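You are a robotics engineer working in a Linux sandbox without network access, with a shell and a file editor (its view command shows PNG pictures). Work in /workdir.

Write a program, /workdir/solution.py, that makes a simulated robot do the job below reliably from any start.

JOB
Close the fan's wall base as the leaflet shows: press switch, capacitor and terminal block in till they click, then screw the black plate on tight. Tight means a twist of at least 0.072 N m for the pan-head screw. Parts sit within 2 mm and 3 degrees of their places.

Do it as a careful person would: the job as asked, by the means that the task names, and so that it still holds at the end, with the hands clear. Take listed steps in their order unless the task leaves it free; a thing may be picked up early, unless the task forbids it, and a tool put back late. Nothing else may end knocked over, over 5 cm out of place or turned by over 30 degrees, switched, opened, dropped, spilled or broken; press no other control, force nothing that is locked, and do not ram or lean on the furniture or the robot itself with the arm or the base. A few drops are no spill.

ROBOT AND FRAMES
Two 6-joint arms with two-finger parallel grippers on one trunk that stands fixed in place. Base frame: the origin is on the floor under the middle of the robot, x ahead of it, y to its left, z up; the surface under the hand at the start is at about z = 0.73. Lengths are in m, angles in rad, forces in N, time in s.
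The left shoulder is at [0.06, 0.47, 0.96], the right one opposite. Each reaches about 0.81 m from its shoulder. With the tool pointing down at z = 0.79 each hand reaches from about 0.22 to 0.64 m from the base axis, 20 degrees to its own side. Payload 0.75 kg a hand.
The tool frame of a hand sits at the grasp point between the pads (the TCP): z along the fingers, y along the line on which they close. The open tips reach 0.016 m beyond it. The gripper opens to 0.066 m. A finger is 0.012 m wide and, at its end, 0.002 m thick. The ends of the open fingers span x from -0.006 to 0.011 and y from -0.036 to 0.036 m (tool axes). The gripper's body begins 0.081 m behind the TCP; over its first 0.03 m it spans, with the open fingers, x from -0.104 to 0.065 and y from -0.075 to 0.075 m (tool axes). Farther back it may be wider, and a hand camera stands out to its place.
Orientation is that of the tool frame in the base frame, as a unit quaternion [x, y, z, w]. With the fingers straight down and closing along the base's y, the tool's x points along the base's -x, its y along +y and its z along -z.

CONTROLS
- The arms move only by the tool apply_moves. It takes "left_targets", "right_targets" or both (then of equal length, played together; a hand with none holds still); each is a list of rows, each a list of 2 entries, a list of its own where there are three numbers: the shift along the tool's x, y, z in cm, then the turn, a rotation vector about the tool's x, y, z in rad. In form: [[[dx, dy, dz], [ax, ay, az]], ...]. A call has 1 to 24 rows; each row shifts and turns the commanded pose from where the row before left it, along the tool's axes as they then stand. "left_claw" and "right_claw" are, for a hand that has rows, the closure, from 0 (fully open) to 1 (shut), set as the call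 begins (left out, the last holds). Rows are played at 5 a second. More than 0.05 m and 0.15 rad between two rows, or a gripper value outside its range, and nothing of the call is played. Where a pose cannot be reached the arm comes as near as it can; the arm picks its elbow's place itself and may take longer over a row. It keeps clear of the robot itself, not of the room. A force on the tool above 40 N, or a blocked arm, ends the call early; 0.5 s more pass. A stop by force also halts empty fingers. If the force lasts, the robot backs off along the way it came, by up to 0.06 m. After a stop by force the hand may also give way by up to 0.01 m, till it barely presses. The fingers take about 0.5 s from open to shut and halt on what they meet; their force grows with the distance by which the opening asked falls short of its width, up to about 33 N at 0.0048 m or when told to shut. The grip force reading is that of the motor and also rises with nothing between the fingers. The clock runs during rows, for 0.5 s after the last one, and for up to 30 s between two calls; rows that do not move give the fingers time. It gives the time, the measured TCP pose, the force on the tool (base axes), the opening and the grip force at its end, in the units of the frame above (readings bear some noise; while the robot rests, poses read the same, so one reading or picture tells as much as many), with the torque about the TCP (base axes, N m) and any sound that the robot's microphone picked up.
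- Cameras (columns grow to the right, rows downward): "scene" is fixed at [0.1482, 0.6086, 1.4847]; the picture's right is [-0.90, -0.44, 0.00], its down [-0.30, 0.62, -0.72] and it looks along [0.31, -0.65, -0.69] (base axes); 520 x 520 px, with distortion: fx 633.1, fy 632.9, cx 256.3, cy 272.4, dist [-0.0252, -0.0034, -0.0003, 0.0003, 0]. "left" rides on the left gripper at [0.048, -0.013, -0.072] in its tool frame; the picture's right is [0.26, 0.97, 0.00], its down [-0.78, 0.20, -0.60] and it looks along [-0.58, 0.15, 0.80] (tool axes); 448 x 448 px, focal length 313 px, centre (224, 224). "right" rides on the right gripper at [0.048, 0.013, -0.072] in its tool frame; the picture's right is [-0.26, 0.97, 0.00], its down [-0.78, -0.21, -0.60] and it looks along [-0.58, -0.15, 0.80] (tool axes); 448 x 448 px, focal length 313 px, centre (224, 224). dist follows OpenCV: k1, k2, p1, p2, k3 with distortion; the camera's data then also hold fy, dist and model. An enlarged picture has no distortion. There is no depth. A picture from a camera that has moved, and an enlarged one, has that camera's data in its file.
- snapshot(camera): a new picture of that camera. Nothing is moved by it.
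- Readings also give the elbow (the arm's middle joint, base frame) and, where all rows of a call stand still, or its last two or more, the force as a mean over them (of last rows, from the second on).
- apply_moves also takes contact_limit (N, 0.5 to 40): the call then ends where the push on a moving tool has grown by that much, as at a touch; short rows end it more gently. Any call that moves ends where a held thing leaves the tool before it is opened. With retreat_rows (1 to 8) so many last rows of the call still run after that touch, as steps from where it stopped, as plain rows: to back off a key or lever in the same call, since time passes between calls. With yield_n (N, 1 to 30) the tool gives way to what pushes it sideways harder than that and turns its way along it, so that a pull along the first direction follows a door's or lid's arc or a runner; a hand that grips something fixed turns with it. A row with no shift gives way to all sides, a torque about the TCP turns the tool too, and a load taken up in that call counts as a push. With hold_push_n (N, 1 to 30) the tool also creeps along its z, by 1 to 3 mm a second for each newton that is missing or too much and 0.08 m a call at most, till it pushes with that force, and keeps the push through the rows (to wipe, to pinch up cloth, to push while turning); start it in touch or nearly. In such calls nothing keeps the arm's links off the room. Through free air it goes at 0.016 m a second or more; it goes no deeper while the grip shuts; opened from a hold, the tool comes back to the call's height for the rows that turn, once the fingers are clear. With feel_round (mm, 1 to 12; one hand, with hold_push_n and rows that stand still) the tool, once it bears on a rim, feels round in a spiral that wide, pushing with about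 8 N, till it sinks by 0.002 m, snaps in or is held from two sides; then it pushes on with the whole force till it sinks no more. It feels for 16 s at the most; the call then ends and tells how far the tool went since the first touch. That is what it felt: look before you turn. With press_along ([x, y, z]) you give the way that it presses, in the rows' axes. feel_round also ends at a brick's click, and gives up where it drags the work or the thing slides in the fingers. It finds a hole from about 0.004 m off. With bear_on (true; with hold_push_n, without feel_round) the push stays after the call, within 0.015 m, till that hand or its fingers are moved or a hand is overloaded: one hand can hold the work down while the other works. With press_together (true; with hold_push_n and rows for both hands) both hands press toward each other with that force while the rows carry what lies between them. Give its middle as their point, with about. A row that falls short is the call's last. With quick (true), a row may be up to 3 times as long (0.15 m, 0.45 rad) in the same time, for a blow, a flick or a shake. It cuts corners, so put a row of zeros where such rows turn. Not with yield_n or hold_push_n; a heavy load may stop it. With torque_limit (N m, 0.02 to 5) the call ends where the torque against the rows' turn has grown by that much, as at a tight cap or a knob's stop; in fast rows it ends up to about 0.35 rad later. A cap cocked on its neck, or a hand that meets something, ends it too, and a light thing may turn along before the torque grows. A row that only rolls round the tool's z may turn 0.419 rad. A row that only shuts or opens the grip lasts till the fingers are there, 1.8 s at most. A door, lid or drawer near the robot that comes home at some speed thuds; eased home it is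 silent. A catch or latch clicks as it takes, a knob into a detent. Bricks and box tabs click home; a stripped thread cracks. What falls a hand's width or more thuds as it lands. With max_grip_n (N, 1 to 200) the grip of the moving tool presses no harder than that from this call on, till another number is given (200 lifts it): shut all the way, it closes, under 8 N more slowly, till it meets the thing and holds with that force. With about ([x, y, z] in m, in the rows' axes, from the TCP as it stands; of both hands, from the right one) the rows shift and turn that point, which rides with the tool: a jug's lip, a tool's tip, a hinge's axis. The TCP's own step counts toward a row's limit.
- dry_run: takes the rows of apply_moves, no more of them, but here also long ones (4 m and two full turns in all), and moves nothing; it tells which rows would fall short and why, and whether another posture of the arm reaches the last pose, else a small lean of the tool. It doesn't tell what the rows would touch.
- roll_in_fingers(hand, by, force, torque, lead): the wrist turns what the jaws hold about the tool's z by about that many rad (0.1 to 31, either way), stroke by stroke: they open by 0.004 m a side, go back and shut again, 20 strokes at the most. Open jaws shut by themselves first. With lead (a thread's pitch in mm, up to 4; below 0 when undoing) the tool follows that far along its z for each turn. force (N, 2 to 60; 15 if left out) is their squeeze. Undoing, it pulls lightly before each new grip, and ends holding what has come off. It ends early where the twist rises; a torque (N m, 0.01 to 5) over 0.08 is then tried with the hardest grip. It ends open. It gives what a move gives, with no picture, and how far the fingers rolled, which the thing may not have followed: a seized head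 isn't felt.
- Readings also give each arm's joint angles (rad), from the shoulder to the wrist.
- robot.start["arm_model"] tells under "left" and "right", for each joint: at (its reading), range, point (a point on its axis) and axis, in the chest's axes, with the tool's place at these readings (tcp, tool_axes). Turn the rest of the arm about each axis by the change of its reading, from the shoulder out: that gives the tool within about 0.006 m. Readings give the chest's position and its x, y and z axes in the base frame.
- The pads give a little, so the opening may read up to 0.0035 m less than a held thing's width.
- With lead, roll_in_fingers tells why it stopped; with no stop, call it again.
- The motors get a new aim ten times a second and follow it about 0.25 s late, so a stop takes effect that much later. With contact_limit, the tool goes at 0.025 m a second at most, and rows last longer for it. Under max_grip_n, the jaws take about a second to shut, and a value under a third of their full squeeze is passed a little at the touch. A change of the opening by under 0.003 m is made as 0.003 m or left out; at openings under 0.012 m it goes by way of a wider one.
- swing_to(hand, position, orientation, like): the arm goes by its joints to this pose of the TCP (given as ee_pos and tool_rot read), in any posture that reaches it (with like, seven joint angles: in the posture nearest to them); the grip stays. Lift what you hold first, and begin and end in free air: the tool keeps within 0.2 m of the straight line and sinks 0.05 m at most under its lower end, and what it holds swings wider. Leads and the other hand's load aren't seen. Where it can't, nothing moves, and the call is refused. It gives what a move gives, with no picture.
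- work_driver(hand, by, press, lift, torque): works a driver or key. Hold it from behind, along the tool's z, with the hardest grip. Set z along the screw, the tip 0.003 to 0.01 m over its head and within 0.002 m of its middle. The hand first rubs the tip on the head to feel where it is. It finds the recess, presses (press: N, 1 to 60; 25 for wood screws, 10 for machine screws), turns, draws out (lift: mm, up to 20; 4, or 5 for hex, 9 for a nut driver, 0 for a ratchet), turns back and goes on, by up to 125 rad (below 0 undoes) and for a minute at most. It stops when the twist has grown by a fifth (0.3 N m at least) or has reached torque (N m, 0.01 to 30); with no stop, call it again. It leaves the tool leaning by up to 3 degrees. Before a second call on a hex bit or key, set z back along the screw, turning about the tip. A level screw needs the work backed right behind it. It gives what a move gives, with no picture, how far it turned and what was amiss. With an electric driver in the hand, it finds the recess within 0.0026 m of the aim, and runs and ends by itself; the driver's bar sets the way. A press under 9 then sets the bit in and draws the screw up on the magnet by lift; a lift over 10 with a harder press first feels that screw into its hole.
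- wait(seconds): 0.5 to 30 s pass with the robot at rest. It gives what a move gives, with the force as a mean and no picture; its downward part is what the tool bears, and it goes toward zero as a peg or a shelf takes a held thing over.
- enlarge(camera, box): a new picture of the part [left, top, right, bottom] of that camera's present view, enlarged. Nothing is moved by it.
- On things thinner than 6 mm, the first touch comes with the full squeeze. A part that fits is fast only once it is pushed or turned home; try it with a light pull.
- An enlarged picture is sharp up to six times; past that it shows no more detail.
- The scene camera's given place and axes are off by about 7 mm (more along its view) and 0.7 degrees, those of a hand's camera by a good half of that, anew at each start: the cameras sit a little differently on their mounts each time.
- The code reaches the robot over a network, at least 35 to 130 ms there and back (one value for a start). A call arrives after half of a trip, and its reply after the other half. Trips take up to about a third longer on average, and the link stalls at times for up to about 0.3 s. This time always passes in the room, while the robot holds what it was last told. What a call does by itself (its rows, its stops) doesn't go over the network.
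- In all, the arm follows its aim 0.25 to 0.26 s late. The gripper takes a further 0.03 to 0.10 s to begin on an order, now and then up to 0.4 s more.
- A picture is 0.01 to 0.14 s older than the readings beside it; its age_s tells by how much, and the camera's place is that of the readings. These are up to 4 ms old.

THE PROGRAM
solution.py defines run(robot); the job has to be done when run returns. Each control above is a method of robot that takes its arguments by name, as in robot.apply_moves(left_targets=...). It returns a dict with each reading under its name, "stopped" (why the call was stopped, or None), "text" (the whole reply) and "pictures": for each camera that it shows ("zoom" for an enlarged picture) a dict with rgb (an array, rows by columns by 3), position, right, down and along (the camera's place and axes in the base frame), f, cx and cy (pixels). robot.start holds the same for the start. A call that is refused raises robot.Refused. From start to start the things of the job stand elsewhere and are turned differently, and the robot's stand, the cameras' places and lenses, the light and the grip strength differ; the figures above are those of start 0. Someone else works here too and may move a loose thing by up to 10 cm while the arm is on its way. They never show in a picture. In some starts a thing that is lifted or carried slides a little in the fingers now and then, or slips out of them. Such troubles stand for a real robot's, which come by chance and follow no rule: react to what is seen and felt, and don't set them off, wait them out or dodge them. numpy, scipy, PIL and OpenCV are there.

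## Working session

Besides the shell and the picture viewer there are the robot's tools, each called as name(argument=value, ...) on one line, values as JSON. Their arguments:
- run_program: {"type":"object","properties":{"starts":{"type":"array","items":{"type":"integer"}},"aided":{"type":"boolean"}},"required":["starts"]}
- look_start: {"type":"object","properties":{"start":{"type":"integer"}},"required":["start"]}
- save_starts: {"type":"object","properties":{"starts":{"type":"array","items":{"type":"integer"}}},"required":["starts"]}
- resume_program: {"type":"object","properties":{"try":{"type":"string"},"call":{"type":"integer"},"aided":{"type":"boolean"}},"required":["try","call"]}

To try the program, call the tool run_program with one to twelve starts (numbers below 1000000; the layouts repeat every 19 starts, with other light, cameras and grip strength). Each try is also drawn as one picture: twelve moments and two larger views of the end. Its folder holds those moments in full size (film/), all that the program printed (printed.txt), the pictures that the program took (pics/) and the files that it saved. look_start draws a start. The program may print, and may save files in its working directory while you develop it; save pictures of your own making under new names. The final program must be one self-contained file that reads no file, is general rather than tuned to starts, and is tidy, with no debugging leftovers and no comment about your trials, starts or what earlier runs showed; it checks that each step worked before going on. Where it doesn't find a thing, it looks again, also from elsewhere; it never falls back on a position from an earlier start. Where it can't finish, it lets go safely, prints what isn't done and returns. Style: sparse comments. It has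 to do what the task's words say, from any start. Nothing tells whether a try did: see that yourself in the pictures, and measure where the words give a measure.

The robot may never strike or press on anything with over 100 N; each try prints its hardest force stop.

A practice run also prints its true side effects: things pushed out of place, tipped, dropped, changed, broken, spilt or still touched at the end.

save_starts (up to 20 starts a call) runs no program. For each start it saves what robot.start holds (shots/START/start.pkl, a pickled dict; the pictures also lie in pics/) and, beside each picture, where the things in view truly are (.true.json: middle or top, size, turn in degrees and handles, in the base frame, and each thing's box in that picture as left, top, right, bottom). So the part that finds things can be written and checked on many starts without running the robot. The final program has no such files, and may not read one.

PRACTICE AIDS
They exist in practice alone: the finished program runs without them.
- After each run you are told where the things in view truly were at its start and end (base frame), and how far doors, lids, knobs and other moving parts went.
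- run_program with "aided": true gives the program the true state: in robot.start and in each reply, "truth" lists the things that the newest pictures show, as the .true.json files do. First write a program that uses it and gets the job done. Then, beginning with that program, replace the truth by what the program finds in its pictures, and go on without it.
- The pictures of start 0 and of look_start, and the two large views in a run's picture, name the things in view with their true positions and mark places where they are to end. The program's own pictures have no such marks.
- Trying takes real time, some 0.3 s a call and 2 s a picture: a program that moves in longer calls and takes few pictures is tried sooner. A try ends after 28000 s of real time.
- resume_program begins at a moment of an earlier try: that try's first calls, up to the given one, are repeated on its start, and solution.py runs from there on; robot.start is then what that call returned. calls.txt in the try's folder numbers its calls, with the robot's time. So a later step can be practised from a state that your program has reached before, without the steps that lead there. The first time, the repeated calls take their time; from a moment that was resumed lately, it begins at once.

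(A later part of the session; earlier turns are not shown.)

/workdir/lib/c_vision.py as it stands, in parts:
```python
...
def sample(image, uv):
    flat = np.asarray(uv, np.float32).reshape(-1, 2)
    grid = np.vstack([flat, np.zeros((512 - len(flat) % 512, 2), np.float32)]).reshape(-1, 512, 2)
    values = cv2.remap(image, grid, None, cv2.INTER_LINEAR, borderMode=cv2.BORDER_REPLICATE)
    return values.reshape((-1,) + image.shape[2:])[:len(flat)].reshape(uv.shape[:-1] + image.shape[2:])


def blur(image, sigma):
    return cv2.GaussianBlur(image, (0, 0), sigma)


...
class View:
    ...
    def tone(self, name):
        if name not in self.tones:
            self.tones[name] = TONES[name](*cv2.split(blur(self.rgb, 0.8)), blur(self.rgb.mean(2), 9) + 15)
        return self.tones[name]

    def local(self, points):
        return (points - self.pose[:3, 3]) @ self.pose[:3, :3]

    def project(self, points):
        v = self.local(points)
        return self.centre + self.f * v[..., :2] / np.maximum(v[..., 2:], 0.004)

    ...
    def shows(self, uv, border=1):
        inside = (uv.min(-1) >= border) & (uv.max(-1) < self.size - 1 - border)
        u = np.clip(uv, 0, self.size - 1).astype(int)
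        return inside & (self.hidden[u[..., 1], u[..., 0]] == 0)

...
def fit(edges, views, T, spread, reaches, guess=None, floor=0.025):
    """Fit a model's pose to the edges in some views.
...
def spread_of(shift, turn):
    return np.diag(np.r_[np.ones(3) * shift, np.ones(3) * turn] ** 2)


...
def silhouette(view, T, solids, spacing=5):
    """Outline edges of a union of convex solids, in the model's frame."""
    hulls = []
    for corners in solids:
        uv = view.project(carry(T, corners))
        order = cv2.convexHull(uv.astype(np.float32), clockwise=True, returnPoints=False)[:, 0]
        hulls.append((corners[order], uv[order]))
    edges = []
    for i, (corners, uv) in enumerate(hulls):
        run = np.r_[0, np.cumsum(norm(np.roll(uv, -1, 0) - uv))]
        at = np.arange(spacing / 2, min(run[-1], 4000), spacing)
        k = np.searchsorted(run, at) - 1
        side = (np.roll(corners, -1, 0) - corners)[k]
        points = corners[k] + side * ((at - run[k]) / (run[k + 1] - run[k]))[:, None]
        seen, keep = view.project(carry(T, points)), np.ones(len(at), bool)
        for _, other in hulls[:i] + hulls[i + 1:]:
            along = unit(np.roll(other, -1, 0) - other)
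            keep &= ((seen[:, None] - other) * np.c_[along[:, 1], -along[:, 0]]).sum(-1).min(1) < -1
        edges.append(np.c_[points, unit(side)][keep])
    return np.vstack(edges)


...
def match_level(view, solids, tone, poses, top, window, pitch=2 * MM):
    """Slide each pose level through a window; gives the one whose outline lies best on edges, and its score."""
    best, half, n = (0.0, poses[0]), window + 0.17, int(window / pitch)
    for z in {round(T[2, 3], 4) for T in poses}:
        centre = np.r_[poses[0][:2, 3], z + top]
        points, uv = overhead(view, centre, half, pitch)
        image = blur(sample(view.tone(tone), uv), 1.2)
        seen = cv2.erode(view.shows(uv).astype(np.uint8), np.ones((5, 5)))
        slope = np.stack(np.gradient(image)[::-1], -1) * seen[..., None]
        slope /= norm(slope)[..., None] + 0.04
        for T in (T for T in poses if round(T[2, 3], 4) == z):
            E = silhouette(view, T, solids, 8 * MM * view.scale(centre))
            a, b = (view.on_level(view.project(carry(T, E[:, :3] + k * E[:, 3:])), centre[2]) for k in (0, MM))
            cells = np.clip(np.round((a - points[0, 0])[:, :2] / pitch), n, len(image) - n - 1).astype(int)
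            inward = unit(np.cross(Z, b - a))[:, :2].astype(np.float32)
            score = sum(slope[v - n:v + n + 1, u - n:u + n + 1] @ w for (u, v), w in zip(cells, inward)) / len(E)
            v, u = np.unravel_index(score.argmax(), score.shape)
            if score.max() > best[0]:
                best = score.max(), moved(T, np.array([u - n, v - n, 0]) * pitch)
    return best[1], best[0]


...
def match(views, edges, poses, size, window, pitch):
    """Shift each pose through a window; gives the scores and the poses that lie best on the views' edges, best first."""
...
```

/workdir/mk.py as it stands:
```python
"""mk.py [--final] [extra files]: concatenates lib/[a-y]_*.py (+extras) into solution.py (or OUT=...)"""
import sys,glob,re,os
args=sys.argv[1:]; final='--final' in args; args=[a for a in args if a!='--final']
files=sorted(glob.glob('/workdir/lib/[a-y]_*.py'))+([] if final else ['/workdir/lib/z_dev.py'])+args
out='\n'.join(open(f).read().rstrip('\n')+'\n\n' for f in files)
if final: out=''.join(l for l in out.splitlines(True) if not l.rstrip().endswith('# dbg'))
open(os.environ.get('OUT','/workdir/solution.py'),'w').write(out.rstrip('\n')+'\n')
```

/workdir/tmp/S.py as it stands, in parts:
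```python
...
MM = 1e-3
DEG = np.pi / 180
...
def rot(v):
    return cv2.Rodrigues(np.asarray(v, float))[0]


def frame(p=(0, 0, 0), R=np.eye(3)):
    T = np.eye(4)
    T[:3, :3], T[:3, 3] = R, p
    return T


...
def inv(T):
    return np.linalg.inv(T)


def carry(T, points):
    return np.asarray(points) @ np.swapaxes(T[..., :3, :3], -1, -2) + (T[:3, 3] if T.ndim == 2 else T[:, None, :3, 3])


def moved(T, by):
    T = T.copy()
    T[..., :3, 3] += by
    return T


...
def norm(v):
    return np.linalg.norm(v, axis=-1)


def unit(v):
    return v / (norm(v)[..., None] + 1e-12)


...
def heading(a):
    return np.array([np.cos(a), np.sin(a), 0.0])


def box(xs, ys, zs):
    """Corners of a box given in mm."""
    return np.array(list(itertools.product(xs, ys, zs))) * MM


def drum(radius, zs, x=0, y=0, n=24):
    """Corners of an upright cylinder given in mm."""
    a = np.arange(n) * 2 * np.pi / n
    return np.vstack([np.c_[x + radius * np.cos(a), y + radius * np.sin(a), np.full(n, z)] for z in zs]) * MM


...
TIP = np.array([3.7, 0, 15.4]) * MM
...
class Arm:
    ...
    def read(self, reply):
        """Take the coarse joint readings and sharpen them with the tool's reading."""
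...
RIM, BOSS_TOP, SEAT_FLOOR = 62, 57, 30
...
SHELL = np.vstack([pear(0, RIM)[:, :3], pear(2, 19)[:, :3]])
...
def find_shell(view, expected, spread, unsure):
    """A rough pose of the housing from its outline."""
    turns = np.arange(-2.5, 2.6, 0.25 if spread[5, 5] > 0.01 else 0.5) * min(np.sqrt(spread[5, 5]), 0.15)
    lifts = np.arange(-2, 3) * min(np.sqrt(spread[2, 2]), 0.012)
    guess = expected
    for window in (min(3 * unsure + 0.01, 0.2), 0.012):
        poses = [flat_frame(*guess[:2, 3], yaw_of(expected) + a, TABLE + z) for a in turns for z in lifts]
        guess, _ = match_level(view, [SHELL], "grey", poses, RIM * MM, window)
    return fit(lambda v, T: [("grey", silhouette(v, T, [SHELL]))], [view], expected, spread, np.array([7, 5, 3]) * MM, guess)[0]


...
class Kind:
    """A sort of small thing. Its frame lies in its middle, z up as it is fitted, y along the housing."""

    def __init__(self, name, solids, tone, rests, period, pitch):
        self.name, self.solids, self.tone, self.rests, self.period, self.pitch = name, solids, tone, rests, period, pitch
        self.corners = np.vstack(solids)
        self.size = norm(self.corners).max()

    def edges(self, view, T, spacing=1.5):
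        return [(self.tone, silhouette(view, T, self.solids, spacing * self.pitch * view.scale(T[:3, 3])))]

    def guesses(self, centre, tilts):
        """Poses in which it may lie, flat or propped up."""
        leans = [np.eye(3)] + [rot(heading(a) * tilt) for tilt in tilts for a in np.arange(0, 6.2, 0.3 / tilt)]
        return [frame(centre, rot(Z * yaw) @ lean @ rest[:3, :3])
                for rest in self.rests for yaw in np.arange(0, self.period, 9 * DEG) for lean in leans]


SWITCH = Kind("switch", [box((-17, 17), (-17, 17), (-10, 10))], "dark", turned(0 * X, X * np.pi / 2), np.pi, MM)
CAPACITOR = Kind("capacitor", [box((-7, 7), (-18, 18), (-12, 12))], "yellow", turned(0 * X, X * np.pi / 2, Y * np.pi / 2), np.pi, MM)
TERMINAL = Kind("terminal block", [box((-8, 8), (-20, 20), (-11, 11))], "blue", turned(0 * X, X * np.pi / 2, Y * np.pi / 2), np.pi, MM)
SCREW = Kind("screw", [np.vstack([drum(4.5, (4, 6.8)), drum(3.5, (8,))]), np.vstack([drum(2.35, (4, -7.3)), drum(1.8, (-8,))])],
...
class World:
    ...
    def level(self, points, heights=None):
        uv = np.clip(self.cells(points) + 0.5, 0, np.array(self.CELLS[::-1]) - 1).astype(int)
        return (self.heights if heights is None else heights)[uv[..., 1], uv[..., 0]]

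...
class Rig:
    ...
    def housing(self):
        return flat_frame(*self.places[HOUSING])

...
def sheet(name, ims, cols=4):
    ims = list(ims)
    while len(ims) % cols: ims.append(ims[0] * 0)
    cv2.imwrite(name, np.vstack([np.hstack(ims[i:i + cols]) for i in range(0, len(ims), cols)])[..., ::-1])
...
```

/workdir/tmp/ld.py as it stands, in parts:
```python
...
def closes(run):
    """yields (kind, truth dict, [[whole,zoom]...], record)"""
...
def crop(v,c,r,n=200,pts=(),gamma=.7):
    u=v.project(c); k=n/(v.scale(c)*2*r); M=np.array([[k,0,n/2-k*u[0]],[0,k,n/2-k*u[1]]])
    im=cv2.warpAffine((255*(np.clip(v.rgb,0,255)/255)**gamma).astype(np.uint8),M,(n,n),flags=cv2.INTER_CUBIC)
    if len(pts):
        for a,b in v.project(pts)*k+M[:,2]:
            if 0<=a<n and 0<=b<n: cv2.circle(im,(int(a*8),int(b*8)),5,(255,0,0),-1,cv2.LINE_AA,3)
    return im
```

View /workdir/tmp/out.png

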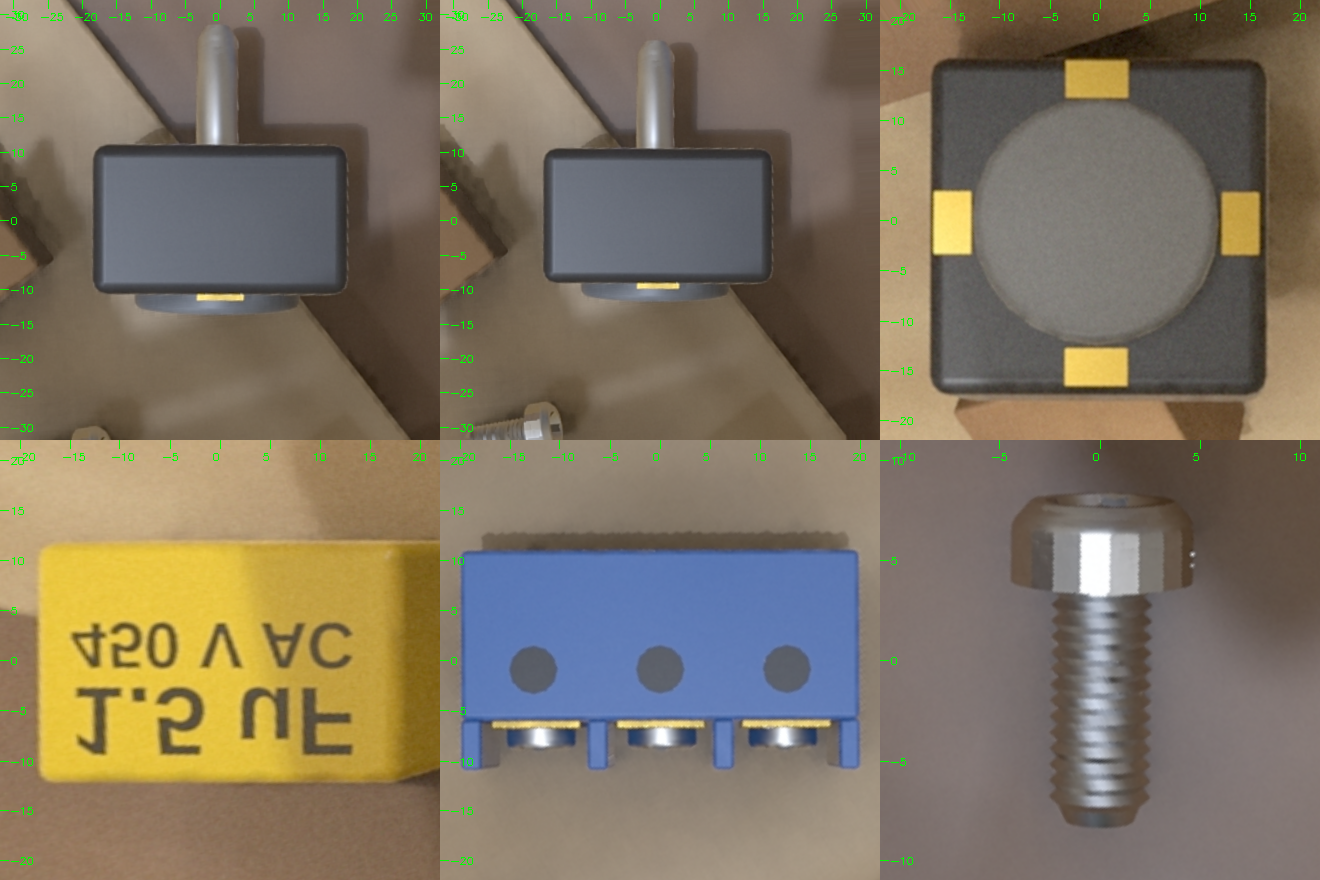

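```bash
cd /workdir; rm lib/d_tiny.py
python - <<'E'
p='lib/c_vision.py'; s=open(p).read()
s=s.replace('"""Outline edges of a union of convex solids, in the model\'s frame."""','"""Each convex solid\'s share of the outline of their union, as edges in the model\'s frame."""')
s=s.replace('''        edges.append(np.c_[points, unit(side)][keep])
    return np.vstack(edges)''','''        edges.append(np.c_[points, unit(side)][keep])
    return edges''')
s=s.replace("E = silhouette(view, T, solids, 8 * MM * view.scale(centre))","E = np.vstack(silhouette(view, T, solids, 8 * MM * view.scale(centre)))")
s=s.replace('''    def local(self, points):''','''    def detail(self, points):
        """How sharply the picture changes at some points."""
        if "detail" not in self.tones:
            scale = self.scale(points.mean(0)) * MM
            slope = np.gradient(blur(self.tone("any"), 0.2 * scale), axis=(0, 1))
            self.tones["detail"] = blur(np.minimum(np.sqrt(np.square(slope).sum((0, 3))) * scale, 0.5), 0.7 * scale)
        return sample(self.tones["detail"], self.project(points))

    def local(self, points):''')
open(p,'w').write(s)
p='lib/d_things.py'; s=open(p).read()
s=s.replace('[("grey", silhouette(v, T, [SHELL]))]','[("grey", *silhouette(v, T, [SHELL]))]')
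open(p,'w').write(s)
E
cat > lib/d_types.py <<'E'
def turn(v):
    return frame(R=rot(v))


def grips_round(axis, width, spots):
    """Tool poses that close along an axis with the fingertips at the spots, from all sides; each with its width."""
    across = np.roll(axis, 1)
    return [(frame(spot, rot(axis * a) @ np.c_[np.cross(way * axis, across), way * axis, across]) @ frame(-TIP), width)
            for spot in spots for way in (1, -1) for a in np.arange(0, 360, 5) * DEG]


class Kind:
    """A sort of small thing. Its frame lies in its middle, z up as it is fitted, y along the housing."""

    def __init__(self, name, solids, tones, pitch):
        self.name, self.solids, self.tones, self.pitch = name, solids, tones, pitch
        self.corners = np.vstack(solids)
        self.size = norm(self.corners).max()

    def edges(self, view, T, spacing=1.5):
        return list(zip(self.tones, silhouette(view, T, self.solids, spacing * self.pitch * view.scale(T[:3, 3]))))

    def refine(self, views, T, spread=spread_of(2 * MM, 0.15), widest=3):
        return fit(self.edges, views, T, spread, np.r_[np.arange(widest, 0.9, -0.5), 0.8] * self.pitch)

    def search(self, views, centre, window):
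        """The best pose near a place, and how well it meets the views' edges."""
        poses = [moved(T, centre) for T in self.attitudes]
        ranked = match(views, self.rough, poses, 1.15 * self.reach, window, self.pitch)
        fits = [self.refine(views, self.right_way_up(views, T)[0]) for _, T in ranked[:5]]
        T, _, share = max(fits, key=lambda result: result[2])
        return T, share, ranked[0][0]


class Part(Kind):
    def __init__(self, name, half, tone, solids, marks, seat, turns=2, clasps=(0, 1, 2)):
        super().__init__(name, solids, [tone] * len(solids), MM)
        self.half, self.marks = np.array(half) * MM, marks
        self.body, self.reach = box(*[(-h, h) for h in half]), norm(self.half)
        self.seat = frame(np.array([0, seat, SEAT_FLOOR + half[2]]) * MM)
        self.spins = [turn(Z * 2 * np.pi * i / turns) for i in range(turns)]
        sides = [turn(X * np.pi / 2), turn(Y * np.pi / 2)][:4 // turns]
        leans = [np.eye(4)] + [turn(heading(a) * tilt) for tilt in (0.3, 0.6) for a in np.arange(0, 6.2, 0.3 / tilt)]
        self.attitudes = [turn(Z * yaw) @ lean @ rest for rest in [np.eye(4), *sides] for lean in leans
                          for yaw in np.arange(0, 180, 9) * DEG]
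        self.rests = [(T, T) for T in sides + [np.eye(4)] * (turns == 2)]
        self.grips = [grip for i in clasps for grip in grips_round(np.eye(3)[i], 2 * self.half[i], self.spots(i))]

    def spots(self, axis):
        room = np.clip(self.half - 6 * MM, 0, 6 * MM) * (np.arange(3) != axis)
        return np.unique(np.vstack([np.diag(room), -np.diag(room), 0 * room]), axis=0)

    def rough(self, view, T):
        return [(self.tones[0], *silhouette(view, T, [self.body], 3 * MM * view.scale(T[:3, 3])))]

    def right_way_up(self, views, T):
        """Of a pose and its upturned twin, the one whose marks show more detail; and by how much."""
        scores = []
        for pose in (T, T @ turn(X * np.pi)):
            score = 0.0
            for view in views:
                eye = carry(inv(pose), view.pose[:3, 3])
                for normal, points in self.marks:
                    facing, places = unit(eye - points.mean(0)) @ normal, carry(pose, points)
                    if facing > 0.3:
                        score += facing * np.mean((view.detail(places) - 0.08) * view.shows(view.project(places)))
            scores.append(score)
        return (T if scores[0] > scores[1] else T @ turn(X * np.pi)), abs(scores[0] - scores[1])


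class Screw(Kind):
    def __init__(self):
        head = np.vstack([drum(4.5, (3.8, 6.4)), drum(3.4, (8,))])
        super().__init__("screw", [head, np.vstack([drum(2.35, (3.8, -7.2)), drum(1.75, (-8.2,))])], ["any"] * 2, 0.45 * MM)
        self.reach = self.size
        self.spins = [turn(Z * a) for a in np.arange(0, 360, 15) * DEG]
        self.attitudes = [turn(Z * yaw) @ turn(X * tilt) for tilt in np.array([10, 30, 48, 63, 78, 93, 108, 124, 145, 175]) * DEG
                          for yaw in np.arange(0, 2 * np.pi, 9 * DEG / np.sin(tilt))]
        self.rests = [(turn(X * tilt * DEG), turn(X * 78 * DEG)) for tilt in (78, 100, 120)]
        self.grips = grips_round(X, 9 * MM, [Z * 4.5 * MM]) + grips_round(Z, 16 * MM, [0 * Z])

    def rough(self, view, T):
        return self.edges(view, T, 3)

    def right_way_up(self, views, T):
        """The pose, spun so that its x lies level."""
        return T @ turn(Z * np.arctan2(-T[2, 0], T[2, 1])), np.inf


def on_both_faces(x, ys, zs):
    return [(side * X, box((side * x,), ys, zs)) for side in (-1, 1)]


SWITCH = Part("switch", (16.8, 16.8, 9.8), "dark",
              [box((-16.8, 16.8), (-16.8, 16.8), (-9.8, 9.8)), drum(12, (9.8, 13)), drum(3, (-9.8, -27.5), n=12)],
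              [(Z, drum(12.5, (11,), n=16)), *((heading(a), drum(3, (-19, -23, -27), n=4)) for a in np.arange(4) * np.pi / 2)],
              60.5, turns=4, clasps=(0, 1))
SWITCH.tones[2] = "any"
CAPACITOR = Part("capacitor", (6.9, 17.9, 11.9), "yellow", [box((-6.9, 6.9), (-17.9, 17.9), (-11.9, 11.9))],
                 on_both_faces(7, range(-13, 14, 2), (5.5, 7.5)), 6)
TERMINAL = Part("terminal block", (8, 20, 11), "blue",
                [box((-8, 8), (-20, 20), (-11, 6)), *(box((-8, 8), (y - 1, y + 1), (6, 11)) for y in (-19, -6.3, 6.3, 19))],
                [(Z, box((-3, 0, 3), range(-16, 17, 2), (8,))), *on_both_faces(8, range(-16, 17, 2), (6, 7.5))], -48)
SCREW = Screw()
E
OUT=tmp/S.py python mk.py
cat > tmp/t24.py <<'E'
from ld import *
ims=[]
for run in sys.argv[1:]:
  for kind,t,V,d in closes(run):
    c=np.array(t['centre']); vs=[v[1] for v in V]; t0=time.time()
    T,sh,sc=kind.search(vs,c,(.014,.014,.008)); T2,m=kind.right_way_up(vs,T)
    print(kind.name,'%.2f %.2f m %.2f'%(sc,sh,m),T2[2,2]*T[2,2]>=0,(T[:3,3]-c)*1e3,'tilt %.0f'%(np.arccos(T[2,2])/DEG),t.get('tilt'),'%.1fs'%(time.time()-t0))
    if kind is not SCREW: ims+=[crop(v,T[:3,3],kind.size*1.2,150,carry(T,np.vstack([e[:,:3] for _,e in kind.edges(v,T)]+[m[1] for m in kind.marks]))) for v in vs]
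sheet('tmp/out.png',ims,9)
E
python tmp/t24.py 018_start2 018_start12
```

```text
switch 0.29 0.69 m 0.44 True [ 4.12  4.31 -1.14] tilt 91 90 1.3s
capacitor 0.51 0.75 m 0.12 True [ 8.2  -1.8  -0.46] tilt 2 0 1.4s
terminal block 0.50 0.88 m 1.13 True [ 8.93 -1.86  0.05] tilt 91 90 1.9s
screw 0.37 0.60 m inf True [ 8.76 -1.36  0.88] tilt 78 78 1.0s
screw 0.40 0.71 m inf True [ 7.27 -2.08  1.09] tilt 78 78 1.0s
screw 0.38 0.82 m inf True [ 8.19 -1.36  0.58] tilt 78 78 1.0s
screw 0.42 0.78 m inf True [ 6.71 -0.49  0.6 ] tilt 78 78 1.1s
switch 0.28 0.78 m 0.41 True [-9.92  0.19  3.85] tilt 44 45 1.2s
capacitor 0.55 0.84 m 0.64 True [-5.36 -3.56 -1.01] tilt 89 90 1.4s
terminal block 0.49 0.78 m 0.95 True [-4.22 -2.69 -0.4 ] tilt 88 90 1.7s
screw 0.39 0.65 m inf True [-6.17 -2.49  0.74] tilt 78 78 1.1s
screw 0.35 0.61 m inf True [-7.67 -3.48 -0.76] tilt 78 78 1.0s
screw 0.42 0.62 m inf True [-3.63 -4.02 -0.21] tilt 82 78 1.0s
screw 0.38 0.70 m inf True [-6.19 -2.14  0.55] tilt 78 78 0.9s
```

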